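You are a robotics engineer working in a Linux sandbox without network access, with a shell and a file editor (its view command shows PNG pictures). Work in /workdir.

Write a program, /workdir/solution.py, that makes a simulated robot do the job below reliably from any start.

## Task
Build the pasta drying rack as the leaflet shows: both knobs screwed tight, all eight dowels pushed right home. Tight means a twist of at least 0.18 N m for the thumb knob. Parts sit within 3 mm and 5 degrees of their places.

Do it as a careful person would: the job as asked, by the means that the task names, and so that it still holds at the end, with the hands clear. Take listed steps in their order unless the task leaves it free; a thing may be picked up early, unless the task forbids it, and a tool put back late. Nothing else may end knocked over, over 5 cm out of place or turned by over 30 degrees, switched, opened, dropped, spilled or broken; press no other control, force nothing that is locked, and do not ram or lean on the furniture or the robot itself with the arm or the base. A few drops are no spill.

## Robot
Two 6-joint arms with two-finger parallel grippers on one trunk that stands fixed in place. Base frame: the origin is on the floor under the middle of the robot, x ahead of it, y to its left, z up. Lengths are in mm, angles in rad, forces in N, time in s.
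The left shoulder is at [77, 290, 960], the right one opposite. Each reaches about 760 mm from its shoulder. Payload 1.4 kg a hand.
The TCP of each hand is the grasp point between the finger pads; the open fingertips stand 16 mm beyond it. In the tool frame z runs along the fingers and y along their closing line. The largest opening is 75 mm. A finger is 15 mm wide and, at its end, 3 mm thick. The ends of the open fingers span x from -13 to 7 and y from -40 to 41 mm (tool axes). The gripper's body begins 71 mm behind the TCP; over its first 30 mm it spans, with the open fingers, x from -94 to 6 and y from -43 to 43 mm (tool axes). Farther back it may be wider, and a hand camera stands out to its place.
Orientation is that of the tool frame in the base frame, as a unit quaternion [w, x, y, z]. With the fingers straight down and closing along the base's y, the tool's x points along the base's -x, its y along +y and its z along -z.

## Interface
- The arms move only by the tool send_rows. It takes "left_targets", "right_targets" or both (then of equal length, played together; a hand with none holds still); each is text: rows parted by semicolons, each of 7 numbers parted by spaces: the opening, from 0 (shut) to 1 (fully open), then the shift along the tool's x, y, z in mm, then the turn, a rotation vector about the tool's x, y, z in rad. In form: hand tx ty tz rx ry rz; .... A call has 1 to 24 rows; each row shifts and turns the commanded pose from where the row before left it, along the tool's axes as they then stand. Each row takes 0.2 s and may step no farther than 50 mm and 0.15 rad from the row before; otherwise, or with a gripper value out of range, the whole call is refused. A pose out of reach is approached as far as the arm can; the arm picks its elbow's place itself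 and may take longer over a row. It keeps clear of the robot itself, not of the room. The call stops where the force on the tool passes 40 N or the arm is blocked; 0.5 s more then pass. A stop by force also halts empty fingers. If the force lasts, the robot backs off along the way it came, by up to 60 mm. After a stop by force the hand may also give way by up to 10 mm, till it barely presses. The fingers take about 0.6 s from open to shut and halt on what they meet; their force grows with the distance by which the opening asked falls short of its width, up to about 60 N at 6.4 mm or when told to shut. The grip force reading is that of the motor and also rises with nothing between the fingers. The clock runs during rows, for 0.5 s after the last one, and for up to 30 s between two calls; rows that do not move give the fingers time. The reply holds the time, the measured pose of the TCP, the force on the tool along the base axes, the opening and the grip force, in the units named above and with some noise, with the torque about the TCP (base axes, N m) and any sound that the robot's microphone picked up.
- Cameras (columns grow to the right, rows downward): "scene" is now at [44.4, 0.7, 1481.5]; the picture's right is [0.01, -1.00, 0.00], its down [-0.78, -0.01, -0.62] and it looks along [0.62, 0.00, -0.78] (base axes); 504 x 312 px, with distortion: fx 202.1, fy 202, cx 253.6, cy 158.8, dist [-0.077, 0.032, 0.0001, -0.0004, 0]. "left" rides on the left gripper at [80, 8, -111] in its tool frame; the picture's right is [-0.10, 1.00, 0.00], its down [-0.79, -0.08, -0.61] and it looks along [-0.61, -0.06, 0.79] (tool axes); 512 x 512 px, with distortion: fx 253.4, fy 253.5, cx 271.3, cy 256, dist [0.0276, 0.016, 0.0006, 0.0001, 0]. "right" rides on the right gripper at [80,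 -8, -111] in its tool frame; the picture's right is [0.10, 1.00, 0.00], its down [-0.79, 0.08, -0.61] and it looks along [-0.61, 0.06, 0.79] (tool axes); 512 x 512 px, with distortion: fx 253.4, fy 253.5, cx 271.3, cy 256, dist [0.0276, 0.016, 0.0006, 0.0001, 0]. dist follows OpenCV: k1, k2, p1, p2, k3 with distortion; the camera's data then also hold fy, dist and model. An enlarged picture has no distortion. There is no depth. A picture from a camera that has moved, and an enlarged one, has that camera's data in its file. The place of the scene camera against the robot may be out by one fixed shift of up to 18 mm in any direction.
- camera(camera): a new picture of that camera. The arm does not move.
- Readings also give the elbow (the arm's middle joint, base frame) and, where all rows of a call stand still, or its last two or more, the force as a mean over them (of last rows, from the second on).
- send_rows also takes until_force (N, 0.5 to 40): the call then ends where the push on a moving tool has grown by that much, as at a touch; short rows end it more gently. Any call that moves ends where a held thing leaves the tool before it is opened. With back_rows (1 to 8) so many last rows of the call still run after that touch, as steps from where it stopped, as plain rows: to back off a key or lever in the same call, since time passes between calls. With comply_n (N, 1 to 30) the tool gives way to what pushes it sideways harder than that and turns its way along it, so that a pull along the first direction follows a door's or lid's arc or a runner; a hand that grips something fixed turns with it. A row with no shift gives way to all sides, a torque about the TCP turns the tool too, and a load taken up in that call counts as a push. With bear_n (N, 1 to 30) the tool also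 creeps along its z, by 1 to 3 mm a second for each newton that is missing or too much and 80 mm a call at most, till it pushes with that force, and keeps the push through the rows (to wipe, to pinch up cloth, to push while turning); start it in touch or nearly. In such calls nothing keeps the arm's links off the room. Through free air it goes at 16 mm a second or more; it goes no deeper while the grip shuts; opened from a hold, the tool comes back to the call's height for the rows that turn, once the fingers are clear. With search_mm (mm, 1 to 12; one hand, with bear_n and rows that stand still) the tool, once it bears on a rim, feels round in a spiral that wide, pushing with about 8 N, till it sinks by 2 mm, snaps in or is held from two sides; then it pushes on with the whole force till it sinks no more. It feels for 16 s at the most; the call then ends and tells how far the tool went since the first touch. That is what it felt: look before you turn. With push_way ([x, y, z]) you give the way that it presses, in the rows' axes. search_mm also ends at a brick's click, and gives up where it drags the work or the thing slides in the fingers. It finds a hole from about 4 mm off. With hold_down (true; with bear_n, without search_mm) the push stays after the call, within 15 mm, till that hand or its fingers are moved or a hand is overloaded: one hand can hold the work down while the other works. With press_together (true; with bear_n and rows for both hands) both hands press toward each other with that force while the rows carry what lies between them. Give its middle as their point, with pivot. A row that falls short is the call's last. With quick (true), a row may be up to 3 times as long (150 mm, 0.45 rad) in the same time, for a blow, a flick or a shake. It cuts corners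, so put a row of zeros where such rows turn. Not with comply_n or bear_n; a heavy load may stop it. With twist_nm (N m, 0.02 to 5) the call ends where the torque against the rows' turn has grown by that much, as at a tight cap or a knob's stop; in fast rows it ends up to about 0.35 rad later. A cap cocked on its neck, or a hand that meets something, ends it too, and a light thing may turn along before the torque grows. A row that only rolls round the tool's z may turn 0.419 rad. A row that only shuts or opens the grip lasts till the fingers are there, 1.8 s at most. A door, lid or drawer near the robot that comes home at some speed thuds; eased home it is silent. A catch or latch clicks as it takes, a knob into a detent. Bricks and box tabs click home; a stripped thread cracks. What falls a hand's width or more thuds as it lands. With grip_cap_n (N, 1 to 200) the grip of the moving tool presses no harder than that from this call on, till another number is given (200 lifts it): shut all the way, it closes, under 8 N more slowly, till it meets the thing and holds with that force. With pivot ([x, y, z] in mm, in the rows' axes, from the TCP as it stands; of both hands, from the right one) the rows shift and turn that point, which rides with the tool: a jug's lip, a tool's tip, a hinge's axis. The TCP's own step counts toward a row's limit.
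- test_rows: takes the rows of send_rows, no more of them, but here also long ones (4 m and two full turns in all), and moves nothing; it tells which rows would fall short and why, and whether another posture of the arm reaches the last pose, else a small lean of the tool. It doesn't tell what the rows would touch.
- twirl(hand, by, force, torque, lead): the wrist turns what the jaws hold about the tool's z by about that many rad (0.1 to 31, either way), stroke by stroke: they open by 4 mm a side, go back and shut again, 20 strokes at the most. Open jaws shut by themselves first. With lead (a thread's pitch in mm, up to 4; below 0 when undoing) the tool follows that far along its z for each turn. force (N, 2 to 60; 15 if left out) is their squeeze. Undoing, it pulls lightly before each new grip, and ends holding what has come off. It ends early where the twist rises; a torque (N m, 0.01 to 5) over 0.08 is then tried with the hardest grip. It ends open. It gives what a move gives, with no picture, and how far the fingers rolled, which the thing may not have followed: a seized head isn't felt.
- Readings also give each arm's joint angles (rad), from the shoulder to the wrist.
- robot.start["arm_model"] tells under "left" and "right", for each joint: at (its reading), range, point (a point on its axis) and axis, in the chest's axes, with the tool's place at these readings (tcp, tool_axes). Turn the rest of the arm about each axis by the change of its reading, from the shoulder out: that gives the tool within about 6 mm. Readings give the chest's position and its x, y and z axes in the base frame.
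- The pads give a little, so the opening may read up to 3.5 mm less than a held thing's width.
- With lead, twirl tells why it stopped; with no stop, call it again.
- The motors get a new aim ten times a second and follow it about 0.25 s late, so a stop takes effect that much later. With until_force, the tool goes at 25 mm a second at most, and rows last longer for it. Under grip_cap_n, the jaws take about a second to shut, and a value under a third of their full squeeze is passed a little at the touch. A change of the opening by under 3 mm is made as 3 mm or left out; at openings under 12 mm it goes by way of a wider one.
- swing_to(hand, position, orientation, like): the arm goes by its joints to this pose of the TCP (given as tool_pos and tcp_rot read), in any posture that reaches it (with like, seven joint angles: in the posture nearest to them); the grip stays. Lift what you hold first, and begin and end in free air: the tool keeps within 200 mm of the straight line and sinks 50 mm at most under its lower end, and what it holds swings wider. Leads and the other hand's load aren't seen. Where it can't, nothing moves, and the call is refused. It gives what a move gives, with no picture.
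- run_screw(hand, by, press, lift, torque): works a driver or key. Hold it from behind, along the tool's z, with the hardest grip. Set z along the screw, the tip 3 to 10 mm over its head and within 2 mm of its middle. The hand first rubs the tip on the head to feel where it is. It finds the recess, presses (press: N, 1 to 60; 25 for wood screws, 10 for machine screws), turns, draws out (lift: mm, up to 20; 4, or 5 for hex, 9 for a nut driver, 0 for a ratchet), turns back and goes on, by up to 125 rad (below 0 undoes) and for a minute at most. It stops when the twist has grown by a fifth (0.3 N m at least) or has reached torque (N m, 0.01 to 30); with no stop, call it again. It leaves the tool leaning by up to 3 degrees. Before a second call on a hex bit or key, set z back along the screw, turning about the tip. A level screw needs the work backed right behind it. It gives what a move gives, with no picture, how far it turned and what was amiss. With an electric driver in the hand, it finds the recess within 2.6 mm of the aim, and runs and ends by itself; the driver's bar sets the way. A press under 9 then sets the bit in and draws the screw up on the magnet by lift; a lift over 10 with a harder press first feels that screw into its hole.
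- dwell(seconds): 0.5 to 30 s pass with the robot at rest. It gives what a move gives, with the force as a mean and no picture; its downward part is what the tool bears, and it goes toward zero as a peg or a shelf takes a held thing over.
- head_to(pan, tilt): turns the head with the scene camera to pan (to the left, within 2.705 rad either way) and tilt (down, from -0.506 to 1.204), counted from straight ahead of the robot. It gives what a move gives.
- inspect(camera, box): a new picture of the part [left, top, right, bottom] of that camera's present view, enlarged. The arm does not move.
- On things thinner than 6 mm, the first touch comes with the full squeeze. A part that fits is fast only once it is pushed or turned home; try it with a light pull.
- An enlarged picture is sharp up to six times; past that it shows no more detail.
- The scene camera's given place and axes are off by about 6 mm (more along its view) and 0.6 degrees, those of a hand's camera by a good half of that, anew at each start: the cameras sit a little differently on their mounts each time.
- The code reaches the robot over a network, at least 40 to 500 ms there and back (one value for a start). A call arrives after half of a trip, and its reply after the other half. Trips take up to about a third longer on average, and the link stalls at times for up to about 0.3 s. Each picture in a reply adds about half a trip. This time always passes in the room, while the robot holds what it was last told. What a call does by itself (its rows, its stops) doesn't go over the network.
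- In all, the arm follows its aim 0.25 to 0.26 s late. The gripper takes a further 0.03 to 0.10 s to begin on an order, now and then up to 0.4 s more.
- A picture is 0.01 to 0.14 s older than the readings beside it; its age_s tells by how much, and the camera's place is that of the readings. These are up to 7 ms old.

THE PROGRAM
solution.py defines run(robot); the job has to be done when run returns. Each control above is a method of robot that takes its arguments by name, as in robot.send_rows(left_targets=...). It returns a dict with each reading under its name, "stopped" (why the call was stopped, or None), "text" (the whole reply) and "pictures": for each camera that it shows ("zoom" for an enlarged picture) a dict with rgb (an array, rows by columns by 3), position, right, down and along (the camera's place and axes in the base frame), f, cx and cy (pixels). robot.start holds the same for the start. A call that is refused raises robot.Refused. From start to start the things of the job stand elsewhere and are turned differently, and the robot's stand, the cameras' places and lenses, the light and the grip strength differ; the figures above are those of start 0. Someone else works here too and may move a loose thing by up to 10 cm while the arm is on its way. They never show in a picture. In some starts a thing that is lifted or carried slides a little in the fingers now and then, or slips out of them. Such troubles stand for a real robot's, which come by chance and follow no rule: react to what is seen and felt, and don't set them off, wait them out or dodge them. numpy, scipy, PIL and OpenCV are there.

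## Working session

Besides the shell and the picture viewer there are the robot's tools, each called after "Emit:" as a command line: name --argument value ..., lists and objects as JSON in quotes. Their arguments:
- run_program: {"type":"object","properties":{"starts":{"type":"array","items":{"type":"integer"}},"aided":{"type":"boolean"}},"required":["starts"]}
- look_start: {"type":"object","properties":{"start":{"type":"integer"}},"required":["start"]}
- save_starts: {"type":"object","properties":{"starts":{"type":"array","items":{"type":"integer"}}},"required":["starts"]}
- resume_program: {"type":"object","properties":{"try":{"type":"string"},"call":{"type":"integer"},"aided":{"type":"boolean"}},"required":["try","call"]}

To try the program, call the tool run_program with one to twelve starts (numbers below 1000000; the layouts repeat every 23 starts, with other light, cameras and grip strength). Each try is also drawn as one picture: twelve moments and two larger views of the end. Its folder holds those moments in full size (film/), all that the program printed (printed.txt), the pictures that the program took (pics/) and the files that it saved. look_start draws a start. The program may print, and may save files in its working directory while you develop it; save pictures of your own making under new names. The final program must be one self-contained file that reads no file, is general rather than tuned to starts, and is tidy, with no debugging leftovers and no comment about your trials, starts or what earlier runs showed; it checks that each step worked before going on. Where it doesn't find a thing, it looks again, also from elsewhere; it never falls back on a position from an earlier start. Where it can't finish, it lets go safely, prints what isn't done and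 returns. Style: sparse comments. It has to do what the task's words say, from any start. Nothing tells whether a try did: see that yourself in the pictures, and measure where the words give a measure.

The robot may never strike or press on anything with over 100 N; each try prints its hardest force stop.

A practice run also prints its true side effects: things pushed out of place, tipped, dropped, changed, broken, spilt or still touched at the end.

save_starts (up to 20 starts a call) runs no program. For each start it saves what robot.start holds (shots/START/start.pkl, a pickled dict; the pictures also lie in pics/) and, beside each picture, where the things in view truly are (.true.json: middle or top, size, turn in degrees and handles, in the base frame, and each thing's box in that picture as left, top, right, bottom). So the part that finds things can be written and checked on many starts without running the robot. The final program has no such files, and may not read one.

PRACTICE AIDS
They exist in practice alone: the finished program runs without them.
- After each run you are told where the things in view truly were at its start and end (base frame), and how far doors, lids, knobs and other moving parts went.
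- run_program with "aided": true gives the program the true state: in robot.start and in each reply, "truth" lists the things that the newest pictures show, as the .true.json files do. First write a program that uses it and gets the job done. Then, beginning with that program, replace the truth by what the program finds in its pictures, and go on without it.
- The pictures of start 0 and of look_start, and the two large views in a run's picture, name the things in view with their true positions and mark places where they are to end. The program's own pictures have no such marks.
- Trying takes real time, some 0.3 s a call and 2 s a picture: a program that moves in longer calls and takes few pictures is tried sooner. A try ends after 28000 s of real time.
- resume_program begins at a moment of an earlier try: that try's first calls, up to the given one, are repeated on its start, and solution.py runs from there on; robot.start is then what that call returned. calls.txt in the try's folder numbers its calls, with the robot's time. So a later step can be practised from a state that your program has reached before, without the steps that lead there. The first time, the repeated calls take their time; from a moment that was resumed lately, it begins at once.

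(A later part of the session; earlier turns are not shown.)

```bash
cd /workdir/src; cat h_scene.py
```

```text
from g_motion import *

ON_BOARD = spread((5, 5, 0.15), (0.06, 0.06, 3))
PROPPED = spread((5, 5, 5), (5, 5, 3))
JOSTLED = spread((1.5, 1.5, 0), (0, 0, 1))
NUDGED = spread((0.15, 0.15, 0), (0, 0, 0.08))
SHOVED = spread((8, 8, 1), (0.5, 0.5, 5))
RAISED = spread(6, 2)


class Scene(Driver):
    """Finds the parts and learns the errors of the arms and cameras."""

    def cameras(self):
        return [self.left.camera, self.right.camera, self.world.head]

    def parts(self):
        return [self.foot, self.beam] + self.posts + self.dowels + self.knobs

    def rack(self):
        return [body for body in self.parts() if body.carried_by(self.foot)]

    def frame(self):
        return [body for body in self.rack() if body not in self.dowels]

    def wobble(self, body, scale):
        body.loosen(spread(*body.shape.play) * scale, body.pose() @ shift(body.shape.pivot))

    def seat(self, body, parent, out=0.0):
        """Takes a part to be so far short of its seat, within its play."""
        body.place(parent, self.seats[body] @ shift(-body.shape.way * out), np.zeros(6))
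        self.wobble(body, 1)

    def reseat(self):
        """Forgets the errors that the fitted parts have gathered against each other."""
        for body in self.rack():
            if body.fitted and body not in self.knobs:
                self.seat(body, body.parent)

    def find_rack(self, views, without=None, scales=(1, 10)):
        """Fits the rack's frame, which may have been shifted or swayed."""
        def admit(scale):
            self.foot.loosen(NUDGED * scale)
            if self.beam.fitted and self.beam is not without:
                self.wobble(self.beam, 0.6 * np.sqrt(scale))

        bodies = [body for body in self.frame() if not body.carried_by(without or self.world.head)]
        return self.world.fit_best(views, bodies, [lambda s=s: admit(s) for s in scales])

    def park(self, arm):
        s = -arm.sign
        X = pose(tool_axes(-s * 10 * DEG, 70 * DEG), (270, s * 480, 1000))
        if np.linalg.norm(gap(arm.pose(), X)[0]) > 15:
            self.travel(arm, X)
            self.resync(arm)

    def park_both(self):
        try:
            self.park(self.left)
        except Trouble:
            self.park(self.right)
            self.park(self.left)
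        self.park(self.right)

    def overview(self):
        """Enlarged pictures from the head that together cover the work area."""
        B = self.board.pose()
        tiles = [corners((near, y - 180, 0), (far, y + 180, 0)) for near, far in ((-280, 60), (0, 330)) for y in (-340, 0, 340)]
        return [v for v in (self.view(self.world.head, apply(B, tile), 5) for tile in tiles) if v]

    def find_work_board(self):
        for pan, tilt in ((0.0, 0.95), (0.3, 0.95), (-0.3, 0.95), (0.0, 0.7), (0.0, 1.15)):
            self.call("head_to", pan=pan, tilt=tilt)
            picture = self.frames["scene"] = self.call("camera", camera="scene")["pictures"]["scene"]
            if self.world.head is None:
                self.world.head = Body(self.world.filter, None, np.eye(4), np.zeros(6), name="scene")
            self.world.head.place(None, camera_pose(picture), spread((11, 11, 14), 0.45))
            view = View(picture, self.world.head)
            cast = colour_cast(view.rgb)
            if cast is None:
                continue
            view.camera.cast = cast
            X = find_board(view)
            if X is not None and view.shows(apply(X, Board().corners), 8).all():
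                self.world.board = self.world.add("board", Board(), None, X, spread(18, (0.02, 0.02, 1.2)))
                self.first_views = self.overview()
                self.world.fit(self.first_views)
                return
        raise Trouble("the work board was not found")

    def list_parts(self):
        def unseen(name, shape, count):
            bodies = [self.world.add(name, shape, self.board, np.eye(4), np.zeros(6)) for _ in range(count)]
            for body in bodies:
                body.known = False
            return bodies

        (self.foot,), (self.beam,) = unseen("foot", Foot(), 1), unseen("beam", Beam(), 1)
        self.posts, self.dowels, self.knobs = unseen("post", Post(), 2), unseen("dowel", Dowel(), 8), unseen("knob", Knob(), 2)

    def inside(self, X):
        """How far a pose on the board lies inside its edge, and the way out over the nearest edge."""
        room = BOARD[:2] / 2 - np.abs(X[:2, 3])
        axis = room.argmin()
        return room[axis], np.eye(3)[axis] * np.sign(X[axis, 3])

    def raised(self, X, up):
        """A place on the board that the head sees in the same spot, but higher."""
        sight = apply(inv(self.board.pose()), self.world.head.point()) - X[:3, 3]
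        return shift(sight / sight[2] * up) @ X

    def lying(self, X, *poses):
        """Guesses (pose on the board, doubt) for a part that is seen at X and lies in one of these ways."""
        levels = [(0, ON_BOARD), (5, PROPPED)] if self.inside(X)[0] > -10 else [(-BOARD[2], ON_BOARD), (-6, PROPPED)]
        if self.foot.known and box_distance(apply(self.board.pose(), X[:3, 3]), self.foot.pose(), *self.foot.shape.boxes[0]) < 60:
            levels += [(FOOT[2], ON_BOARD), (12, PROPPED * 1.4)]
        return [(self.raised(X, up) @ local, sigmas) for up, sigmas in levels for local in poses]

    def rods(self, survey, pattern, count, apart):
        """Likely places of something long and wooden; on a table of the same colour it shows only as a change."""
        return [found for colour in ("wood", "new") for found in survey.search(colour, *pattern, HALF_TURN, count, apart)]

    def knob_guesses(self, X):
        room, out = self.inside(X)
        levels = [z for z, possible in ((0, room > -6), (-BOARD[2], room < 6)) if possible]
        if self.foot.known and box_distance(apply(self.board.pose(), X[:3, 3]), self.foot.pose(), *self.foot.shape.boxes[0]) < 20:
            levels.append(FOOT[2])
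        flat_ways = [np.eye(4), shift(0, 0, KNOB_H) @ turned(EX, 180)]
        on_side = [flat((0, 0, 15.3), yaw * DEG) @ turned(EY, 90) @ shift(0, 0, -7) for yaw in range(0, 360, 45)]
        guesses = [(self.raised(X, z) @ local, spread((5, 5, 0.15), (0.1, 0.1, 0))) for local in flat_ways for z in levels]
        if -25 < room < 6:
            guesses += [(shift(-EZ * 4) @ X @ turned(np.cross(EZ, out), tilt), spread((4, 4, 2), (5, 5, 0))) for tilt in (25, 40)]
        return guesses + [(self.raised(X, levels[0]) @ local, spread((0.4, 5, 5), (14, 0.3, 0))) for local in on_side]

    def sightings(self, name, survey, count):
        """Likely places of a kind of part, as (score, guesses, what it stands in)."""
        if name == "foot":
            return [(score, self.lying(X, shift(0, 0, FOOT[2] / 2)), None)
                    for score, X in survey.search("red", *slab_pattern(*FOOT), HALF_TURN, count)]
        if name == "beam":
            return [(score, self.lying(X, Beam.rest, shift(0, 0, BEAM[1] / 2) @ turned(EX, 90)), None)
                    for score, X in survey.search("red", *slab_pattern(*BEAM, 9), HALF_TURN, count)]
        if name == "post":
            standing = survey.search("wood", *POST_PATTERN, count=count, bonus=survey.mean("dark", HOLDER_PATTERN) - 0.5)
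            return [(score, [(X @ shift(x, 0, 0), spread((4, 4, 0.1), (0.6, 0.6, 1.4))) for x in (0, -9, 9)], Holder())
                    for score, X in standing] + [(score, self.lying(X, Post.rest, turned(EZ, 180) @ Post.rest), None)
                                                 for score, X in self.rods(survey, slab_pattern(170, 24, 22, 9), count, 25)]
        if name == "dowel":
            return [(score, [(X @ shift(0, 0, DOWEL_REST), spread((5, 5, 0.2), (0, 0.1, 2)))], Rest())
                    if max(survey.at(colour, REST_PATTERN, X) for colour in ("dark", "grey")) > 0.4
                    else (score, self.lying(self.raised(X @ shift(0, 0, 9), -9), Dowel.rest), None)
                    for score, X in self.rods(survey, slab_pattern(150, 12, 15, 8), count, 12)]
        plain = np.maximum(survey.mean("grey", KNOB_TOP), survey.mean("dark", KNOB_TOP))
        return [(score, self.knob_guesses(X), None)
                for score, X in survey.search("dark", *KNOB_PATTERN, count=count, apart=14, bonus=0.5 * plain - 0.3)]

    def close_views(self, X, shape, views):
        """An enlarged picture from the head of a part at X, and those of the views that come from the hands."""
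        return self.pictures(apply(X, shape.corners), [self.world.head], 25) + [v for v in views if v.camera is not self.world.head]

    def search_for(self, missing, views):
        survey = Survey(self.world, views, self.first_views)
        for score, guesses, stand in sorted(self.sightings(missing[0].name, survey, len(missing) + 2), key=lambda s: -s[0]):
            if score < 0.25 or not missing:
                break
            body = missing[0]
            X = self.board.pose() @ guesses[0][0]
            if any(np.linalg.norm(b.point(*b.shape.middle) - apply(X, b.shape.middle)) < 11 for b in self.parts() if b.known):
                continue
            close = self.close_views(X, body.shape, views)
            if stand is not None:
                stand = self.world.add("stand", stand, body, shift(0, 0, -guesses[0][0][2, 3]), np.zeros(6))
            group = self.frame() if body is self.foot else [body]
            report = self.world.fit_best(close, group, [lambda g=g: body.place(self.board, *g) for g in guesses])
            agree, seen = report.get(body, (0, 0))
            print('   sighting', body.name, round(score, 2), len(guesses), stand is not None, round(agree, 2), int(seen), body.point(), body.pose()[:3, 2])
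            body.known = agree > 0.65 and seen > 10
            if body.known:
                missing.pop(0)
            if stand is not None:
                stand.attach(self.board)
                stand.known = body.known

    def take_stock(self, needed):
        """Checks the parts against new pictures and searches for those that are gone, till needed() is true."""
        for arm in (None, self.left, self.right):
            views = self.overview()
            if arm is not None:
                if arm.held or not self.vantage(arm, self.board.point(0, -arm.sign * 120, 0), arm.sign * 25, 55, 430):
                    continue
                views.append(self.view(arm.camera))
            for body in self.parts():
                if body.known and not body.fitted and body.parent is self.board:
                    group = self.frame() if body is self.foot else [body]
                    changes = [lambda s=s: body.loosen(s, flat(body.point(*body.shape.middle))) for s in (JOSTLED, SHOVED)]
                    agree, seen = self.world.fit_best(self.close_views(body.pose(), body.shape, views), group, changes).get(body, (0, 0))
                    body.known = agree > 0.6 or seen < 10
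            for name in ("foot", "beam", "post", "dowel", "knob"):
                missing = [b for b in self.parts() if b.name == name and not b.known and not b.fitted]
                if missing:
                    self.search_for(missing, views)
            if arm is not None:
                self.park(arm)
            if needed():
                return

    def vantage(self, arm, points, azimuth, elevation, distance=260.0, roll=0.0, keep_off=()):
        """Brings a hand's camera to the clear place nearest to the wish (in degrees and mm) that shows the points."""
        points = np.atleast_2d(points)
        steps = (range(-48, 49, 12), range(-24, 25, 8), (-40, 0, 40, 90, 150), (-40, -20, 0, 20, 40))
        away = np.stack(np.meshgrid(*steps), -1).reshape(-1, 4)
        wish = away[np.argsort(np.linalg.norm(away * (1, 1.3, 0.25, 0.5), axis=1))] + (azimuth, elevation + 90, distance, roll)
        sight = Rotation.from_euler("ZYZ", wish[:, [0, 1, 3]], degrees=True).as_matrix()
        eyes = points.mean(0) - sight[:, :, 2] * wish[:, 2:3]
        X = np.tile(np.eye(4), (len(wish), 1, 1))
        X[:, :3, :3] = sight @ rot(EY * 17 * DEG)
        X[:, :3, 3] = eyes - X[:, :3, :3] @ arm.camera.value[:3, 3]
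        Q, margin = arm.ik(X)
        good = np.flatnonzero(margin > 0.08)[:400]
        if len(good):
            good = good[self.room(arm, keep_off=keep_off).clearance(Q[good]) > 26]
        occluders = self.world.occluders(arm.camera, arm)
        for k in good[:60]:
            if self.world.hidden(eyes[k], points + unit(eyes[k] - points) * 20, occluders).mean() < 0.3:
                self.travel(arm, X[k])
                return True
        return False

    def pictures(self, points, cameras=None, border=25.0):
        """Enlarged pictures of the points from each camera that has a clear view of some of them."""
        points, views = np.atleast_2d(points), []
        for camera in cameras or self.cameras():
            if np.linalg.norm(camera.point() - points.mean(0)) < 480 or camera is self.world.head:
                views.append(self.view(camera, points, border))
        return [view for view in views if view]

    def calibrate(self, arm):
        target = self.board.point(0, -arm.sign * 60, 35)
        for azimuth, elevation, distance, roll in ((20, 50, 400, 0), (70, 30, 330, 45), (-5, 25, 330, -45), (50, 65, 290, -50),
                                                   (15, 55, 290, 60)):
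            if self.vantage(arm, target, arm.sign * azimuth, elevation, distance, arm.sign * roll):
                view = self.view(arm.camera)
                cast = colour_cast(view.rgb)
                if cast is not None and not arm.camera.cast.any():
                    arm.camera.cast = cast
                self.world.fit([view], [arm.fingers], 0.75)
                self.world.fit([view])
        self.park(arm)
```

```bash
cd /workdir/src; cat i_hand.py
```

```text
from h_scene import *

IN_GRIP = spread((0.6, 2.5, 0.6), (1.5, 1, 2))
CREEPS = spread((0.2, 0.03, 0.2), (0.04, 0.2, 0.04))
SLID = spread((4, 0.2, 4), (0.5, 5, 0.5))
FINGER_CORNER = np.array([6.0, 0, 16])
PAD_POINTS = ((0, (0, 0, 4)), (0.02, (1, 0, 9)), (0.06, (3, 0, 12.5)), (0.06, (-4, 0, 12.5)))
STAND_OFF, LIFT, CLEAR = 45.0, 48.0, 1.2
BACKS = np.array([shift(0, 0, -back) for back in (0, 15, 30, STAND_OFF)])


def corner_at(R, point):
    """The tool pose that puts the fingers' lowest corner at the point."""
    return pose(R, np.asarray(point, float) - R @ FINGER_CORNER)


def ease(margin):
    return np.minimum(margin, 0.25) + 0.05 * margin


def any_grips(shape):
    """All sorts of (cost, tool pose in the part's axes) to which the open hand can come."""
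    grips = [(cost + extra, handle @ turned(EY, angle) @ shift(-np.array(pad, float)))
             for cost, handle in shape.handles for angle in range(0, 360, 10) for extra, pad in PAD_POINTS]
    balls = hand_balls(shape.opening)
    return [(cost, G) for cost, G in grips
            if min((box_distance(apply(G, balls[:, :3]), np.eye(4), *box) - balls[:, 3]).min() for box in shape.boxes) > 2]


class Handler(Scene):
    """Plans grips, and takes and lets go of parts.

    Grips are (cost, tool pose in the part's axes); goals are (cost, the part's poses on the way in, ending at home).
    """

    def holder(self, bodies):
        return next((arm for arm in (self.left, self.right) if arm.held in bodies), None)

    def deliveries(self, arm, body, grips, goals):
        """The grips with which the arm can bring the body to a goal, as (margin, cost, grip, number of the goal)."""
        if not goals:
            return [(1.0, cost, grip, None) for cost, grip in grips]
        room, found = self.room(arm, ignore=[body], width=body.shape.opening, alone=True), []
        costs, ways = np.array([cost for cost, _ in goals]), np.array([way for _, way in goals])
        for cost, grip in grips:
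            Q, margin = arm.ik(ways @ grip)
            margin = margin.min(1)
            k = next((k for k in np.argsort(costs - ease(margin)) if margin[k] > 0.04 and room.clearance(Q[k]).min() > CLEAR), None)
            if k is not None:
                found.append((margin[k], cost + costs[k], grip, k))
        return found

    def pickings(self, bodies, grips, goals=()):
        """Yields (arm, body, symmetry, grip, number of the goal) for lying bodies, the best first."""
        S, options, rooms = np.array(bodies[0].shape.symmetries), [], {}
        for arm in (self.left, self.right):
            rooms[arm] = self.room(arm, width=bodies[0].shape.opening, alone=True)
            for body in (body for body in bodies if body.known):
                far = np.linalg.norm(body.point(*body.shape.middle) - arm.points[0]) / 4000
                for margin, cost, grip, k in self.deliveries(arm, body, grips, goals):
                    X = body.pose() @ S @ grip
                    reach = np.minimum(arm.ik(np.array([X, X @ BACKS[-1], shift(0, 0, LIFT) @ X]))[1].min(0), margin)
                    options += [(ease(reach[s]) - cost - far, arm, body, S[s], grip, k) for s in np.flatnonzero(reach > 0.04)]
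        for merit, arm, body, symmetry, grip, k in sorted(options, key=lambda option: -option[0]):
            if rooms[arm].clearance(arm.ik(body.pose() @ symmetry @ grip @ BACKS)[0]).min() > CLEAR:
                yield arm, body, symmetry, grip, k

    def plan(self, bodies, grips, goals):
        """The best (arm, body, symmetry, grip, number of the goal) for one of the bodies, held or lying; or None."""
        arm = self.holder(bodies)
        if arm is None:
            return next(self.pickings(bodies, grips, goals), None)
        body, now = arm.held, inv(arm.held.value)
        found = self.deliveries(arm, body, [(0.0, inv(S) @ now) for S in body.shape.symmetries], goals)
        if not found:
            return None
        _, _, grip, k = max(found, key=lambda one: ease(one[0]) - one[1])
        return arm, body, now @ inv(grip), grip, k

    @contextmanager
    def supposing(self, body, parent, local):
        arms = (self.left, self.right)
        before, held = self.world.filter.snapshot(), [arm.held for arm in arms]
        body.place(parent, local, np.zeros(6))
        for arm in arms:
            arm.held = body if arm is parent else None
        try:
            yield
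        finally:
            self.world.filter.restore(before)
            self.left.held, self.right.held = held

    def free_place(self, arm, grips=None, goals=None):
        """A pose in which the held part can be laid on the board; if goals are given, one from which it can get there."""
        body, B = arm.held, self.board.pose()
        shape, rng = body.shape, self.world.rng
        count = 6000
        turns = np.array([turned(EZ, yaw) @ shape.rest for yaw in range(0, 360, 10)])
        X = turns[rng.integers(len(turns), size=count)] @ np.array(shape.symmetries)[rng.integers(len(shape.symmetries), size=count)]
        X[:, :3, 3] += np.c_[rng.uniform(-0.5, 0.5, (count, 2)) * BOARD[:2], rng.choice([0.5, 4], count)]
        outline = shape.corners @ X[:, :3, :3].transpose(0, 2, 1) + X[:, None, :3, 3]
        X = B @ X[(np.abs(outline[..., :2]) < BOARD[:2] / 2 - 12).all((1, 2))]
        tools = X @ inv(body.value)
        Q, margin = arm.ik(tools)
        margin = np.minimum(margin, arm.ik(shift(0, 0, LIFT) @ tools)[1])
        room, balls = self.room(arm, ignore=[body], width=shape.opening, alone=True), shape.balls()
        things = [(b.pose(), *box) for b in self.world.bodies if b.known and b not in (body, self.board) for box in b.shape.boxes]
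        tried = 0
        for k in np.argsort(-ease(margin) + 0.02 * (X[:, 2, 3] - B[2, 3] - shape.rest[2, 3]))[:min((margin > 0.06).sum(), 600)]:
            points = apply(X[k], balls[:, :3])
            if min((box_distance(points, *thing) - balls[:, 3]).min() for thing in things) < 22 \
                    or room.clearance(arm.ik(tools[k] @ BACKS)[0]).min() < CLEAR:
                continue
            with self.supposing(body, self.board, inv(B) @ X[k]):
                if not goals or self.plan([body], grips, goals):
                    return X[k]
            tried += 1
            if tried > 25:
                break
        return None

    def meeting(self, giver, grips, goals=()):
        """Where the held part can be passed to the other hand, as (pose of the part, symmetry, the new grip); or None."""
        body, taker, rng = giver.held, self.other(giver), self.world.rng
        now, theirs, mine = inv(body.value), hand_balls(body.shape.opening), hand_balls(body.shape.opening)
        options = []
        for _, cost, grip, _ in self.deliveries(taker, body, grips, goals):
            for S in body.shape.symmetries:
                apart = (cdist(apply(body.value @ S @ grip, mine[:, :3]), theirs[:, :3]) - mine[:, 3:] - theirs[:, 3]).min()
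                if apart > 4:
                    options.append((cost - min(apart, 25) / 150 + 0.03 * rng.random(), S, grip))
        X = np.tile(np.eye(4), (12000, 1, 1))
        X[:, :3, :3] = Rotation.from_quat(rng.standard_normal((len(X), 4))).as_matrix()
        X[:, :3, 3] = rng.uniform((290, -200, 930), (520, 200, 1200), (len(X), 3)) - X[:, :3, :3] @ np.array(body.shape.middle)
        spare = np.minimum(giver.ik(X @ now)[1], giver.ik(X @ now @ BACKS[-1])[1])
        X, spare = X[spare > 0.12], spare[spare > 0.12]
        rooms = self.room(giver, alone=True), self.room(taker, alone=True)
        for _, S, grip in sorted(options, key=lambda option: option[0])[:30]:
            T = X @ S @ grip
            margin = np.minimum(np.minimum(taker.ik(T)[1], taker.ik(T @ BACKS[-1])[1]), spare)
            for k in np.argsort(-margin)[:min((margin > 0.12).sum(), 40)]:
                Qg, Qt = giver.ik(X[k] @ now @ BACKS)[0], taker.ik(T[k] @ BACKS)[0]
                (A, ra), (B, rb) = giver.balls(Qg[0], 60), taker.balls(Qt[0], 60)
                apart = cdist(A[0], B[0]) - ra[:, None] - rb
                if min(rooms[0].clearance(Qg).min(), rooms[1].clearance(Qt).min()) > 30 and apart[np.add.outer(ra, rb) > 45].min() > 25:
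                    return X[k], S, grip
        return None

    def way_on(self, arm, grips, goals):
        """What to do with a part that is held in a way that does not suit its goals; None if nothing helps."""
        X = self.free_place(arm, grips, goals)
        if X is not None:
            return lambda: self.lay_down(arm, X)
        found = self.meeting(arm, grips, goals)
        return found and (lambda: self.pass_on(arm, *found))

    def fetch(self, bodies, grips, goals):
        """Takes up a part that lies awkwardly, in whatever way leads on."""
        mixed = [(cost + 0.08 * self.world.rng.random(), grip) for cost, grip in any_grips(bodies[0].shape)]
        picks = list(islice(self.pickings(bodies, mixed), 48))[::4]
        if not picks:
            for body in bodies:
                body.known = False
            raise Trouble(f"no {bodies[0].name} lies where a hand can take it")

        def leads_on(arm, body, symmetry, grip, _):
            with self.supposing(body, arm, inv(symmetry @ grip)):
                return self.plan([body], grips, goals) or self.way_on(arm, grips, goals)

        arm, body, symmetry, grip, _ = next((pick for pick in picks if leads_on(*pick)), picks[0])
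        print('   fetch', arm.side, body.name, len(picks), grip[:3, 3], grip[:3, 2])
        body.relabel(symmetry)
        self.take(arm, body, grip)

    def regrip(self, arm, grips, goals):
        self.find_held(arm)
        action = self.way_on(arm, grips, goals)
        found = not action and self.meeting(arm, any_grips(arm.held.shape))
        if action:
            action()
        elif found:
            self.pass_on(arm, *found)
        else:
            self.lay_down(arm)

    def lay_down(self, arm, X=None):
        body = arm.held
        X = self.free_place(arm) if X is None else X
        if X is None:
            raise Trouble(f"there is no place to lay the {body.name} down")
        print('   lay down', arm.side, body.name, X[:3, 3])
        hand = self.hand_for(arm, body, X)
        self.go(arm, shift(0, 0, LIFT) @ hand)
        self.line(arm, shift(0, 0, 14) @ hand, 10)
        self.settle(arm, shift(0, 0, 14) @ hand, 1.3)
        self.nudge(arm, -EZ * 15, pace=4)
        local = inv(self.board.pose()) @ X
        body.place(self.board, shift(0, 0, body.shape.rest[2, 3] - local[2, 3]) @ local, np.zeros(6))
        body.loosen(ON_BOARD, flat(body.point(*body.shape.middle)))
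        self.draw_back(arm, body.shape.opening)

    def pass_on(self, giver, X, symmetry, grip):
        body, taker = giver.held, self.other(giver)
        print('   pass on', giver.side, body.name, X[:3, 3], grip[:3, 3], grip[:3, 2])
        self.park(taker)
        self.travel(giver, self.hand_for(giver, body, X))
        body.relabel(symmetry)
        self.travel(taker, body.pose() @ grip @ BACKS[-1], body.shape.opening)
        self.find_held(giver, self.pictures(apply(body.pose(), body.shape.corners), None, 25), (CREEPS, SLID))
        self.close_on(taker, body, grip)
        self.draw_back(giver, body.shape.opening)
        self.park(giver)

    def find_held(self, arm, views=None, slides=(CREEPS, SLID, SLID * 3)):
        """Measures a part in the fingers, where it may have slid."""
        body = arm.held
        if views is None:
            views = self.pictures(apply(body.pose(), body.shape.corners), [arm.camera, self.world.head], 25)
        report = self.world.fit_best(views, [body], [lambda s=s: body.loosen(s, arm.pose()) for s in slides])
        return agreement(report) > 0.5

    def go(self, arm, X, opening=None):
        """Travels, after sending the other arm away if it is in the way."""
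        Q = arm.ik(X[None])[0]
        if self.room(arm).clearance(Q)[0] < min(self.room(arm, alone=True).clearance(Q)[0], 30):
            self.park(self.other(arm))
        try:
            self.travel(arm, X, opening)
        except NoWay:
            self.park(self.other(arm))
            self.travel(arm, X, opening)

    def draw_near(self, arm, body, grip):
        X = self.stand_off(arm, body.pose() @ grip)
        if np.linalg.norm(gap(arm.pose(), X)[0]) > 8:
            self.go(arm, X, body.shape.opening)

    def take(self, arm, body, grip, lift=LIFT):
        shape = body.shape
        self.go(arm, self.stand_off(arm, body.pose() @ grip), shape.opening)
        before = body.pose() @ grip
        views = self.pictures(apply(body.pose(), shape.corners), [arm.camera, self.world.head], 15)
        changes = [lambda s=s: body.loosen(s, flat(body.point(*shape.middle))) for s in (JOSTLED, SHOVED, RAISED)]
        bodies = [b for b in self.world.bodies if b is body or not (b.fitted and b in self.dowels)]
        if self.world.fit_best(views, bodies, changes).get(body, (0, 0))[0] < 0.6:
            body.known = body.fitted
            raise Trouble(f"the {body.name} is not where it was")
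        if np.linalg.norm(gap(before, body.pose() @ grip)[0]) > 9:
            raise Moved(f"the {body.name} does not keep still")
        self.close_on(arm, body, grip)
        if lift:
            self.line(arm, shift(0, 0, lift) @ arm.pose(), 10)

    def close_on(self, arm, body, grip):
        shape, X = body.shape, body.pose() @ grip
        try:
            self.play(arm, [self.aim_for(arm, between(X, self.stand_off(arm, X), t)) for t in (0.78, 0.5, 0.27, 0.11, 0.04)])
            self.settle(arm, X, 1.3)
            self.grip(arm, 0)
            if not -4.5 < arm.width - shape.across(grip[:3, 1]) < 2:
                raise Trouble(f"the {body.name} is not in the fingers")
        except Trouble:
            self.draw_back(arm, shape.opening)
            raise
        body.attach(arm)
        body.loosen(IN_GRIP, arm.pose())
        for point in shape.centre_line(apply(inv(body.value), (0, 0, 5))):
            body.pin(point, EY, 0.0, 0.25)
        arm.held = body

    def stand_off(self, arm, X):
        """A pose within reach from which the open fingers can go straight to X."""
        level = unit(X[:3, 2] * (1, 1, 0))
        ways = (-X[:3, 2], unit(EZ - X[:3, 2]), unit(0.4 * EZ - level), unit(0.15 * EZ - level))
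        poses = np.array([shift(way * STAND_OFF) @ X @ turned(EY, -tip) for tip in (0, 6) for way in ways])
        return poses[np.minimum(arm.ik(poses)[1], 0.03).argmax()]

    def draw_back(self, arm, opening):
        arm.held = None
        self.grip(arm, opening)
        self.line(arm, self.stand_off(arm, arm.pose()), 15)

    def hand_for(self, arm, body, X):
        """The tool pose that puts a held body at X."""
        return X @ inv(body.pose()) @ arm.pose()
```

```bash
cd /workdir/src; cat j_feed.py
```

```text
from i_hand import *

HOVER = 28.0


class Feed:
    """Leads a held part along a line to its seat on the rack, and learns on the way what friction and sag leave over.

    Distances count from home, against the way in.
    """

    def __init__(self, job, arm, base, seat, ways=()):
        self.job, self.arm, self.body, self.base, self.seat = job, arm, arm.held, base, seat
        self.shape, self.trim, self.probe = self.body.shape, np.zeros(6), np.zeros(3)
        self.tip, self.ways = np.mean(self.shape.tips, 0), ways
        self.out = self.distance()

    def goal(self):
        return shift(self.probe) @ self.base.pose() @ self.seat

    def way(self):
        return self.goal()[:3, :3] @ self.shape.way

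    def mouths(self):
        return apply(self.goal(), self.shape.tips) - self.way() * self.shape.depth

    def miss(self):
        G, X = self.goal(), self.body.pose()
        return apply(G, self.tip) - apply(X, self.tip), gap(X, G)[1]

    def distance(self):
        return self.miss()[0] @ self.way()

    def aside(self):
        return self.miss()[0] - self.way() * self.distance()

    def doubt(self):
        """How far the tip may be off across the way."""
        H = skew(self.way()) @ self.body.rows_against(self.base, self.tip)
        return np.sqrt(np.linalg.eigvalsh(H @ self.body.filter.P @ H.T).max())

    def hand(self, out, side=0.0):
        G = self.goal()
        X = shift(self.trim[:3] + side - self.way() * out) @ turn_about(apply(G, self.tip), self.trim[3:]) @ G
        return self.job.hand_for(self.arm, self.body, X)

    def aim(self, out, force=0.0, side=0.0):
        return self.job.aim_for(self.arm, self.hand(out, side), [(self.way() * force, self.body.point(*self.tip))])

    def move(self, out, force=0.0, pace=10.0):
        self.out = out
        return self.job.play(self.arm, self.job.steps(self.arm.aim, self.aim(out, force), pace, 0.04))

    def look(self, wide=False):
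        """Measures the part against the rack; either may have shifted."""
        job, body = self.job, self.body
        hands = [self.arm.camera, job.other(self.arm).camera]
        views = job.pictures(np.vstack([apply(body.pose(), self.shape.corners), self.mouths()]),
                             [job.world.head] + hands[:1 + wide], 20)
        for mouth, tip in zip(self.mouths(), apply(body.pose(), self.shape.tips)) if not wide else ():
            views += job.pictures([mouth + self.way() * 25, tip - self.way() * 40], hands, 30)
        if agreement(job.find_rack(views, scales=(1, 10, 40))) < 0.55:
            raise Trouble("the rack is not where it should be")
        if not job.find_held(self.arm, views, (CREEPS, SLID, SLID * 3)[:2 + wide]):
            raise Trouble(f"the {body.name} is not where it should be")

    def is_in(self, leeway=0.0):
        """Whether the tips are in; if so, that tells where they are."""
        if self.distance() > self.shape.depth - 3 or np.linalg.norm(self.aside()) > 3 + leeway * self.doubt():
            return False
        across = np.eye(3) - np.outer(self.way(), self.way())
        self.body.filter.measure(across @ self.body.rows_against(self.base, self.tip), self.aside(), 0.4)
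        return True

    def arrive(self, *wishes):
        """Brings the part before its seat and has the other hand's camera look on from each wish in turn."""
        job, watcher = self.job, self.job.other(self.arm)
        self.out = self.shape.depth + HOVER
        job.go(self.arm, self.hand(self.out))
        busy = [job.hand_for(self.arm, self.body, self.goal() @ X) for X in self.ways]
        for number, wish in enumerate(wishes or [None]):
            if wish:
                job.vantage(watcher, self.mouths(), watcher.sign * wish[0], *wish[1:], keep_off=busy)
            if number == 0:
                self.look(wide=True)
            self.look()
            if self.doubt() < 0.3:
                break

    def approach(self, until, step, gain, lag=9.0):
        """Steps on until so far from home; False if something holds it up."""
        while self.distance() > until:
            if self.distance() - self.out > lag:
                return False
            self.trim += gain * np.r_[self.aside(), self.miss()[1]]
            self.move(self.out - step)
        return True

    def line_up(self, anew=False):
        self.move(self.shape.depth + (15 if anew else 20))
        self.approach(self.shape.depth + 9, 2.0, 0.35)
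        if not anew:
            self.look()
        return self.approach(self.shape.depth + 2.5, 1.2, 0.22)

    def wiggle(self, force, radius):
        u = unit(np.cross(self.way(), [0.6, 0.5, 0.6]))
        turns = np.linspace(0, 0.999, 17)[1:]
        sides = [(u * np.cos(t * 4.5 * np.pi) + np.cross(self.way(), u) * np.sin(t * 4.5 * np.pi)) * radius * np.sin(t * np.pi) ** 0.6
                 for t in turns]
        self.move(self.distance() - 3, force)
        self.job.play(self.arm, [self.aim(self.out, force, side) for side in sides])

    def feel_in(self, drags):
        """Sets the tips on the rim and draws them lightly across it; once they sink they are no longer steered."""
        depth, free, stuck = self.shape.depth, self.trim.copy(), 0
        self.approach(depth - 5, 2.0, 0.0, 6.5)
        while self.distance() > depth - 5 and drags > 0 and stuck < 4:
            if self.distance() < depth - 1.1:
                stuck += 1
                self.trim[:3] = 0.5 * (self.trim[:3] + free[:3] - self.aside())
                self.move(self.distance() - 4, 0.4 * stuck)
            else:
                drags -= 1
                self.trim[:3] += 0.6 * self.aside()
                self.move(self.distance() - 2.5, 0.5)
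        self.trim[:3] = free[:3] - self.aside()
        self.move(self.distance() - 1.5)
        return free

    def enter(self, drags=7):
        """Brings the tips in. A touch on the rim tells their depth, which sharpens the pictures for the next try."""
        depth = self.shape.depth
        for attempt in range(10):
            self.line_up(attempt > 0)
            free = self.feel_in(drags)
            self.probe = np.zeros(3)
            self.look()
            if self.is_in():
                return
            if abs(self.distance() - depth) < 1.0:
                rows = self.way() @ self.body.rows_against(self.base, self.tip)
                self.body.filter.measure(rows, self.distance() - depth + 0.2, 0.25)
            if self.distance() < depth - 1.1:
                self.probe = -self.aside()
            elif attempt >= 1:
                u = unit(np.cross(self.way(), [0.6, 0.5, 0.6]))
                self.probe = rot(self.way() * 2.4 * attempt) @ u * (0.7 + 0.1 * attempt)
            self.move(self.distance() + 4)
            self.trim = free
        raise Trouble(f"the {self.body.name} would not go in")

    def press_home(self):
        """Pushes the part home, or at least so far in that it can be let go."""
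        for attempt in range(4):
            if attempt:
                self.trim[:3] = -self.aside() + 0.5 * (self.trim[:3] + self.aside())
                self.wiggle(self.shape.push, 2.5)
            self.approach(0.0, 3.0, 0.0, 6.0)
            self.move(self.distance() - 2, self.shape.push)
            self.move(self.distance() - 1.5)
            self.look()
            if not self.is_in(2) or self.distance() < 1.2 + 0.25 * attempt:
                break
        if self.distance() > self.shape.depth - 9 or not self.is_in(2):
            raise Trouble(f"the {self.body.name} would not go home")

    def back_out(self):
        """Draws the part clear of the rack; False if it sticks there."""
        while self.distance() < self.shape.depth + 15:
            self.move(max(self.out, self.distance()) + 4)
            if self.out - self.distance() > 12:
                self.move(self.distance())
                return False
        return True

    def holds_fast(self):
        """Lifts the part a little and sees whether the rack comes along."""
        job, X, level = self.job, self.arm.aim, self.distance()
        for _ in range(6):
            if self.distance() < level + 2:
                job.nudge(self.arm, -self.way() * 2.5)
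        views = job.pictures([self.mouths()[0] + EZ * 25, self.mouths()[0] - EZ * 45], None, 30)
        before = job.world.filter.snapshot()
        job.beam.loosen(spread((0.3, 0.3, 2), (0.3, 1, 0.2)))
        job.world.fit(views, [self.body, job.beam])
        risen = apply(inv(job.beam.pose()), self.body.point())[2] - BEAM[2] / 2 - (STUD_TOP - POST_TOP - BEAM[2])
        job.world.filter.restore(before)
        print('   pull: hand rose', round(self.distance() - level, 2), 'from', round(level, 2), 'risen', round(risen, 2), 'aim', gap(X, self.arm.aim)[0])
        if risen > 1.5:
            return False
        job.play(self.arm, [X])
        return True
```

```bash
cd /workdir/src; cat k_build.py l_run.py
```

```text
from j_feed import *

POST_SEAT = FOOT[2] / 2 - TENON
BEAM_SEAT = shift(0, 0, POST_SEAT + POST_TOP + BEAM[2] / 2)
BEST_PLACE = np.array([415.0, 0.0])
FIRM_TWIST = 0.33

POST_GRIPS = [(abs(pitch - 35) / 300, pose(tool_axes(0, pitch * DEG), (-3, 0, 142))) for pitch in (35, 27, 18, 8)]
BEAM_GRIPS = [(abs(pitch - 52) / 300 + abs(x + 5) / 300, pose(tool_axes(0, pitch * DEG), (x, 0, 6)))
              for pitch in (52, 46, 40, 58, 64) for x in (-5, -25, 15, 35)]
KNOB_GRIPS = [(abs(pitch - 50) / 400, corner_at(tool_axes(0, pitch * DEG), EZ * 3)) for pitch in (50, 44, 38, 56)]
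DOWEL_GRIPS = [(abs(pitch - 75) / 300 + (10 - deep) / 60, corner_at(tool_axes(0, pitch * DEG), -EZ * deep))
               for pitch in (75, 65, 85) for deep in (10, 3.5)]


class Builder(Handler):
    """The steps of the leaflet."""

    def __init__(self, robot):
        super().__init__(robot)
        self.seats, self.holds, self.wound = {}, {}, {}
        self.tight, self.unconfirmed, self.looked_over = set(), set(), False
        self.feed = self.turning = None

    def bring(self, bodies, grips, base, seats, ways=()):
        """Takes up a loose one of the bodies for one of the (cost, seat) choices; returns its feed."""
        bodies = [body for body in bodies if not body.fitted]
        shape = bodies[0].shape
        ways = [shift(-shape.way * out) for out in (shape.depth + HOVER, shape.depth, 0)] + list(ways)
        for arm in (self.left, self.right):
            if arm.held and arm.held.name != bodies[0].name:
                self.lay_down(arm)
            elif arm.held:
                bodies = [arm.held]
        for _ in range(8):
            goals = [(cost, [base.pose() @ seat @ X for X in ways]) for cost, seat in seats]
            choice, holder = self.plan(bodies, grips, goals), self.holder(bodies)
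            try:
                if choice:
                    arm, body, symmetry, grip, k = choice
                    print('   plan', arm.side, body.name, body.point(), grip[:3, 3], grip[:3, 2], k)
                    body.relabel(symmetry)
                    if not holder:
                        self.take(arm, body, grip)
                    self.feed = Feed(self, arm, base, seats[k][1], ways)
                    return self.feed
                if holder:
                    self.regrip(holder, grips, goals)
                else:
                    self.fetch(bodies, grips, goals)
            except Moved:
                continue
        raise Trouble(f"the {bodies[0].name} could not be taken in a way that suits its place")

    def let_go(self, feed):
        arm, body, out = feed.arm, feed.body, max(feed.distance(), 0)
        self.holds[body], self.seats[body] = (arm, inv(body.value)), feed.seat
        self.feed = arm.held = None
        self.grip(arm, body.shape.opening)
        body.fitted, self.looked_over = True, False
        self.seat(body, feed.base, out * (out > 2))
        if body not in self.knobs:
            self.unconfirmed.add(body)
        self.draw_back(arm, body.shape.opening)

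    def standing_out(self, body, views=None):
        """Measures how far a fitted part is from home; None if it is not to be seen there."""
        way = body.shape.way
        if views is None:
            views = self.pictures(apply(body.pose(), body.shape.corners), None, 30)
            self.find_rack(views, body)

        def guess(out):
            self.seat(body, body.parent, out)
            body.loosen(spread(np.abs(way) * 1.2, 0))

        guesses = [lambda out=out: guess(out) for out in range(0, 16, 3)]
        if agreement(self.world.fit_best(views, [body], guesses, 0.12, lambda: self.world.support(views, body, way))) < 0.5:
            self.seat(body, body.parent)
            return None
        out = -(apply(inv(self.seats[body]) @ body.value, body.shape.pivot) - body.shape.pivot) @ way
        print('   standing out', body.name, round(out, 2), round(self.world.support(views, body, way), 2))
        return out

    def confirm(self, body):
        """Makes sure that a part is home, and takes hold of it for another push if it is not."""
        arm, grip = self.holds[body]
        self.draw_near(arm, body, grip)
        for limit in (2.0, 2.2, 2.6):
            out = self.standing_out(body)
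            if out is None:
                self.park_both()
                out = self.standing_out(body)
            if out is None:
                body.attach(self.board)
                body.known = body.fitted = False
                raise Trouble(f"the {body.name} has left its place")
            if out < limit:
                break
            base = body.parent
            self.take(arm, body, grip, 0)
            self.feed = Feed(self, arm, base, self.seats[body])
            self.feed.look()
            self.feed.press_home()
            self.let_go(self.feed)
        else:
            raise Trouble(f"the {body.name} does not stay home")
        self.unconfirmed.remove(body)
        if body not in self.dowels:
            body.pin(np.zeros(3), EZ, self.seats[body][2, 3], 0.1)
        for post in self.posts if body is self.beam else ():
            self.seats[post] = inv(BEAM_SEAT) @ self.seats[post]
            self.seat(post, self.beam)

    def look_over(self):
        """A last look at the whole rack, with the hands clear."""
        self.park_both()
        self.reseat()
        views = self.pictures(np.vstack([apply(body.pose(), body.shape.corners) for body in self.rack()]), [self.world.head], 15)
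        for side in (1, -1):
            views += self.pictures([self.beam.point(x, side * y, 0) for x in (-110, 110) for y in (-25, 160)], [self.world.head], 10)
        if agreement(self.find_rack(views, scales=(1, 10, 40))) < 0.55:
            raise Trouble("the rack is not where it should be")
        for dowel in self.dowels:
            out = self.standing_out(dowel, views)
            if out is None or out > 2:
                self.unconfirmed.add(dowel)
        self.looked_over = True

    def better_place(self, arm, seat):
        """Where the arms can work best on the rack, among the places to which the held post can slide the foot."""
        start, (lo, hi) = self.foot.pose(), self.foot.shape.boxes[0]
        others = np.vstack([apply(b.pose(), b.shape.balls()[:, :3]) for b in self.world.bodies
                            if b.known and b.parent is self.board and b is not self.foot])
        apart = lambda X: box_distance(others, X, lo, hi).min()
        cost = lambda X: np.linalg.norm((X[:2, 3] - BEST_PLACE) * (1, 0.6)) + 0.12 * np.linalg.norm(gap(start, X)[0]) \
            + 3 * abs(heading(X) / DEG) + 0.15 * max(48 - apart(X), 0) ** 2
        targets = [flat(start[:3, 3] + (dx, dy, 0), heading(start) * keep)
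                   for dx in range(-220, 61, 10) for dy in range(-140, 141, 10) for keep in (0, 0.3, 0.6, 1)]
        targets = [X for X in targets if self.inside(inv(self.board.pose()) @ X)[0] > 70]
        room = self.room(arm, ignore=[self.foot, arm.held], alone=True)
        for target in sorted(targets, key=cost):
            path = [between(start, target, t) for t in np.linspace(0, 1, 12)]
            Q, margin = arm.ik(np.array([self.hand_for(arm, arm.held, X @ seat) for X in path]))
            if min(map(apart, path)) > min(apart(start) - 2, 20) and margin.min() > 0.03 and room.clearance(Q).min() > 8:
                return target
        return start

    def slide_foot(self, feed):
        arm, post, seat = feed.arm, feed.body, feed.seat
        start, target, trim = self.foot.pose(), self.better_place(arm, seat), np.zeros(4)
        d, w = gap(start, target)
        if np.linalg.norm(d) < 15 and abs(w[2]) < 4 * DEG:
            return
        self.park(self.other(arm))
        count = int(max(np.linalg.norm(d) / 20, abs(w[2]) / 0.1)) + 1
        for k in range(1, count + 4):
            wanted = between(start, target, min(k / count, 1)) @ seat
            X = shift(trim[:3]) @ wanted @ flat((0, 0, 0), trim[3])
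            pull = unit(d) * 1.2 * (k <= count)
            self.play(arm, self.steps(arm.aim, self.aim_for(arm, self.hand_for(arm, post, X), [(pull, post.point())]), 5, 0.03))
            miss, turn = gap(post.pose(), wanted)
            trim += 0.4 * np.r_[miss[:2], 0, turn[2]]
            now = inv(self.board.pose()) @ post.pose() @ inv(seat)
            self.foot.place(self.board, flat(np.r_[now[:2, 3], FOOT[2] / 2], heading(now)), spread((2, 2, 0.1), (0.06, 0.06, 2)))
            if np.linalg.norm(miss) > 15:
                break
        feed.trim[:] = 0
        feed.look(wide=True)

    def set_post(self):
        taken = [self.seats[post][0, 3] for post in self.posts if post.fitted]
        seats = [(0.03 * (x < 0) + 0.02 * abs(quarter), shift(x, 0, POST_SEAT) @ turned(EZ, 90 * quarter))
                 for x in (POST_SPAN, -POST_SPAN) if x not in taken for quarter in (-1, 0, 1)]
        feed = self.bring(self.posts, POST_GRIPS, self.foot, seats)
        feed.arrive((80, 18, 240), (50, 42, 240))
        feed.enter()
        feed.press_home()
        if feed.distance() < 2:
            self.slide_foot(feed)
        self.let_go(feed)

    def set_beam(self):
        feed = self.bring([self.beam], BEAM_GRIPS, self.foot, [(0, BEAM_SEAT)])
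        feed.arrive((75, -8, 270), (35, -5, 270))
        feed.enter()
        feed.press_home()
        self.let_go(feed)

    def start_knob(self, post):
        """Sets a knob on a stud and turns it till it holds against a pull."""
        seats = [(0, shift(0, 0, STUD_TOP) @ X) for X in Knob.symmetries]
        feed = self.bring(self.knobs, KNOB_GRIPS, post, seats, [turned(EZ, -25), turned(EZ, -50)])
        arm, knob = feed.arm, feed.body
        self.wound[knob] = 0.0
        feed.arrive((30, 12, 240), (90, 12, 240))
        for _ in range(5):
            feed.line_up()
            feed.approach(-4.0, 1.5, 0.0, 7.0)
            feed.look()
            print('   knob rests', feed.distance(), feed.aside())
            if np.linalg.norm(feed.aside()) > 2.5:
                continue
            top, X = feed.mouths()[0], shift(feed.aside()) @ arm.pose()
            swing = np.array([turn_about(top, -EZ * a * DEG) @ X for a in range(6, 67, 6)])
            Q, margin = arm.ik(swing)
            free = (margin > 0.03) & (self.room(arm, ignore=[knob]).clearance(Q) > 1)
            swing = swing[:max(np.r_[free, False].argmin(), 4)]
            self.play(arm, [self.aim_for(arm, Y, [(-EZ * 2, top)]) for Y in swing] + [self.aim_for(arm, swing[-1])])
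            print('   turned', len(swing) * 6)
            if feed.holds_fast():
                self.wound[knob] = len(swing) * 6 * DEG
                self.let_go(feed)
                return
        raise Trouble("the knob would not take the thread")

    def knob_hand(self, knob, yaw, pitch):
        return corner_at(tool_axes(yaw, pitch), knob.point() + EZ * 4)

    def widest_swing(self, knob):
        """The best (arm, pitch, first heading, last heading) for strokes round a knob."""
        yaws, swings = np.arange(150, -151, -3) * DEG, []
        for arm in (self.left, self.right):
            room = self.room(arm, ignore=[knob], width=knob.shape.opening, alone=True)
            for pitch in np.array([40, 35, 45, 30, 50]) * DEG:
                good = np.ones(len(yaws), bool)
                for dip, least in ((0, 0.06), (4 * DEG, -1)):
                    Q, margin = arm.ik(np.array([self.knob_hand(knob, yaw, pitch - dip) for yaw in yaws]))
                    good &= (margin > least) & (room.clearance(Q) > 2)
                ends = np.flatnonzero(np.diff(np.r_[0, good, 0])).reshape(-1, 2)
                for first, last in ends:
                    spare = max(last - first - 32, 0) // 2
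                    swings.append((last - first - 2 * spare + 0.1 * spare - abs(pitch / DEG - 40) * 0.15, arm, pitch,
                                   yaws[first + spare], yaws[last - 1 - spare]))
        if not swings or max(s[0] for s in swings) < 6:
            raise Trouble("no hand can turn the knob")
        return max(swings, key=lambda swing: swing[0])[1:]

    def look_at_knob(self, arm, knob):
        views = self.pictures([knob.point() + EZ * 25, knob.point() - EZ * 35], [arm.camera], 30)

        def admit(scale):
            knob.loosen(spread((0.05, 0.05, 0.3), 0))
            self.foot.loosen(NUDGED * scale)

        if self.world.fit_best(views, self.rack(), [lambda: admit(2), lambda: admit(20)]).get(knob, (0, 0))[0] < 0.4:
            raise Trouble("the knob is not where it should be")
        return knob.value[2, 3] - POST_TOP - BEAM[2]

    def twist(self, arm):
        """The hand's twist on a knob, by the motors' torque and by how far the wrist trails its aim."""
        return (self.reply[arm.side + "_moment"][2] - gap(arm.read_pose, arm.aim)[1][2] / DEG * 0.26) / 2

    def screw_down(self, knob):
        arm, pitch, first, last = self.widest_swing(knob)
        print('   swing', arm.side, pitch / DEG, first / DEG, last / DEG)
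        hand, opening = lambda yaw: self.knob_hand(knob, yaw, pitch), knob.shape.opening - 4
        yaws, trim, twists = np.linspace(first, last, int((first - last) / 0.12) + 2), np.zeros(3), []
        self.park(self.other(arm))
        self.go(arm, self.stand_off(arm, hand(first)), opening)
        self.look_at_knob(arm, knob)
        self.line(arm, hand(first), 10)
        self.turning = arm
        for stroke in range(150):
            self.settle(arm, hand(first), 3.0)
            to_go = THREAD_TURNS - self.wound[knob] / (2 * np.pi)
            if stroke % 2 == 0 or to_go < 1.5:
                seen = self.look_at_knob(arm, knob)
                trim += 0.4 * gap(arm.pose(), hand(first))[0]
                print('   stroke', stroke, 'to go', round(to_go, 2), 'gap', round(seen, 2), 'trim', trim)
            if to_go < -2:
                break
            if min(to_go, seen) - (first - last) / (2 * np.pi) > 0.4 and not twists:
                self.grip(arm, 0, [self.aim_for(arm, hand(yaw)) for yaw in yaws[1:]])
            elif self.feel_for_stop(arm, hand, first, last, twists):
                if seen > 2.5:
                    raise Trouble("the knob binds before it is down")
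                self.turning = None
                self.draw_back(arm, opening)
                self.tight.add(knob)
                return
            if arm.width < knob.shape.width - 6:
                raise Trouble("the fingers missed the knob")
            self.wound[knob] += first - last
            knob.value[2, 3] -= (first - last) / (2 * np.pi)
            self.grip(arm, opening, [self.aim_for(arm, shift(trim + EZ * 4 * (k > 1)) @ hand(yaws[k])) for k in range(len(yaws) - 1)[::-1]])
        raise Trouble("the knob does not get tight")

    def feel_for_stop(self, arm, hand, first, last, twists):
        """One stroke in small steps; True once the twist has risen firmly over that of free running."""
        self.grip(arm, 0)
        yaw, rise = first, 0.0
        while yaw > last + 0.01:
            free = np.clip(np.median(twists), 0.03, 0.25) if len(twists) > 5 else 0.12
            yaw = max(yaw - (3.5 if rise > 0.08 or yaw == first else 8) * DEG, last)
            self.line(arm, hand(yaw))
            twists.append(self.twist(arm))
            rise = twists[-1] - free
            print('      yaw %.0f twist %.2f free %.2f' % (yaw / DEG, twists[-1], free), self.reply[arm.side + "_moment"][2])
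            if rise > FIRM_TWIST and twists[-2:][0] - free > 0.2 or min(twists[-5:]) - free > 0.25 and len(twists) > 4:
                self.line(arm, hand(yaw + 1.5 * DEG))
                return True
        return False

    def set_knob(self, post):
        if not any(knob.parent is post for knob in self.knobs):
            self.start_knob(post)
        self.screw_down(next(knob for knob in self.knobs if knob.parent is post))

    def dowel_seat(self, x, side, roll=0):
        return flat((x, side * (BEAM[1] / 2 - HOLE_DEPTH + DOWEL_HALF), 0), -side * np.pi / 2) @ turned(EX, roll)

    def set_dowel(self, x, side):
        seats = [(abs(roll) / 1500, self.dowel_seat(x, side, roll)) for roll in range(-70, 71, 10)]
        near = [dowel for dowel in self.dowels if (inv(self.foot.pose()) @ dowel.pose())[1, 3] * side > 0 and dowel.known and not dowel.fitted]
        self.reseat()
        feed = self.bring(near or self.dowels, DOWEL_GRIPS, self.beam, seats)
        self.park(self.other(feed.arm))
        feed.arrive()
        feed.enter(0)
        feed.press_home()
        self.let_go(feed)
from k_build import *


class Job(Builder):
    def prepare(self):
        self.park_both()
        self.find_work_board()
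        self.list_parts()
        self.take_stock(lambda: True)
        for arm in (self.left, self.right):
            self.calibrate(arm)
        self.take_stock(lambda: all(body.known for body in self.parts()))

    def to_do(self):
        """The steps that are left, in the leaflet's order, as (words, method, arguments)."""
        steps = [(f"pushing a {body.name} home", self.confirm, (body,)) for body in self.rack() if body in self.unconfirmed]
        steps += [("a post", self.set_post, ()) for post in self.posts if not post.fitted]
        steps += [("the beam", self.set_beam, ())] * (not self.beam.fitted)
        steps += [("a knob", self.set_knob, (post,)) for post in sorted(self.posts, key=lambda post: -post.value[0, 3])
                  if not any(knob.parent is post for knob in self.tight)]
        filled = [self.seats[dowel][:2, 3] for dowel in self.dowels if dowel.fitted]
        steps += [(f"a dowel from the {words}", self.set_dowel, (x, side)) for words, side in (("left", 1), ("right", -1))
                  for x in HOLES if not any(at == x and y * side > 0 for at, y in filled)]
        return steps + [("a last look", self.look_over, ())] * (not self.looked_over)

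    def free_hands(self):
        feed, turning, self.feed, self.turning = self.feed, self.turning, None, None
        if feed is not None and feed.arm.held is feed.body and not feed.back_out():
            self.let_go(feed)
        if turning is not None:
            self.draw_back(turning, Knob.opening)

    def recover(self):
        self.free_hands()
        self.park_both()
        self.reseat()
        self.take_stock(lambda: all(body.known for body in self.parts()))

    def build(self):
        in_a_row = in_all = 0
        while self.to_do():
            try:
                if in_a_row:
                    self.recover()
                _, step, arguments = self.to_do()[0]
                step(*arguments)
                in_a_row = 0
            except Trouble as trouble:
                print('TROUBLE', trouble)
                in_a_row, in_all = in_a_row + 1, in_all + 1
                if in_a_row > 5 or in_all > 30:
                    raise
        self.park_both()

    def stand_down(self):
        """Leaves things as safely as it can."""
        laying_down = [lambda arm=arm: arm.held and self.lay_down(arm) for arm in (self.left, self.right)]
        for action in (self.free_hands, *laying_down, self.park_both):
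            try:
                action()
            except Trouble as trouble:
                print("While standing down:", trouble)


def run(robot):
    job = Job(robot)
    try:
        job.prepare()
        job.build()
    except Trouble as trouble:
        left = [words for words, _, _ in job.to_do()] if job.board else ["the whole rack"]
        print(f"Stopped because {trouble}. Not done: {', '.join(left) or 'moving the hands clear'}.")
        job.stand_down()
```

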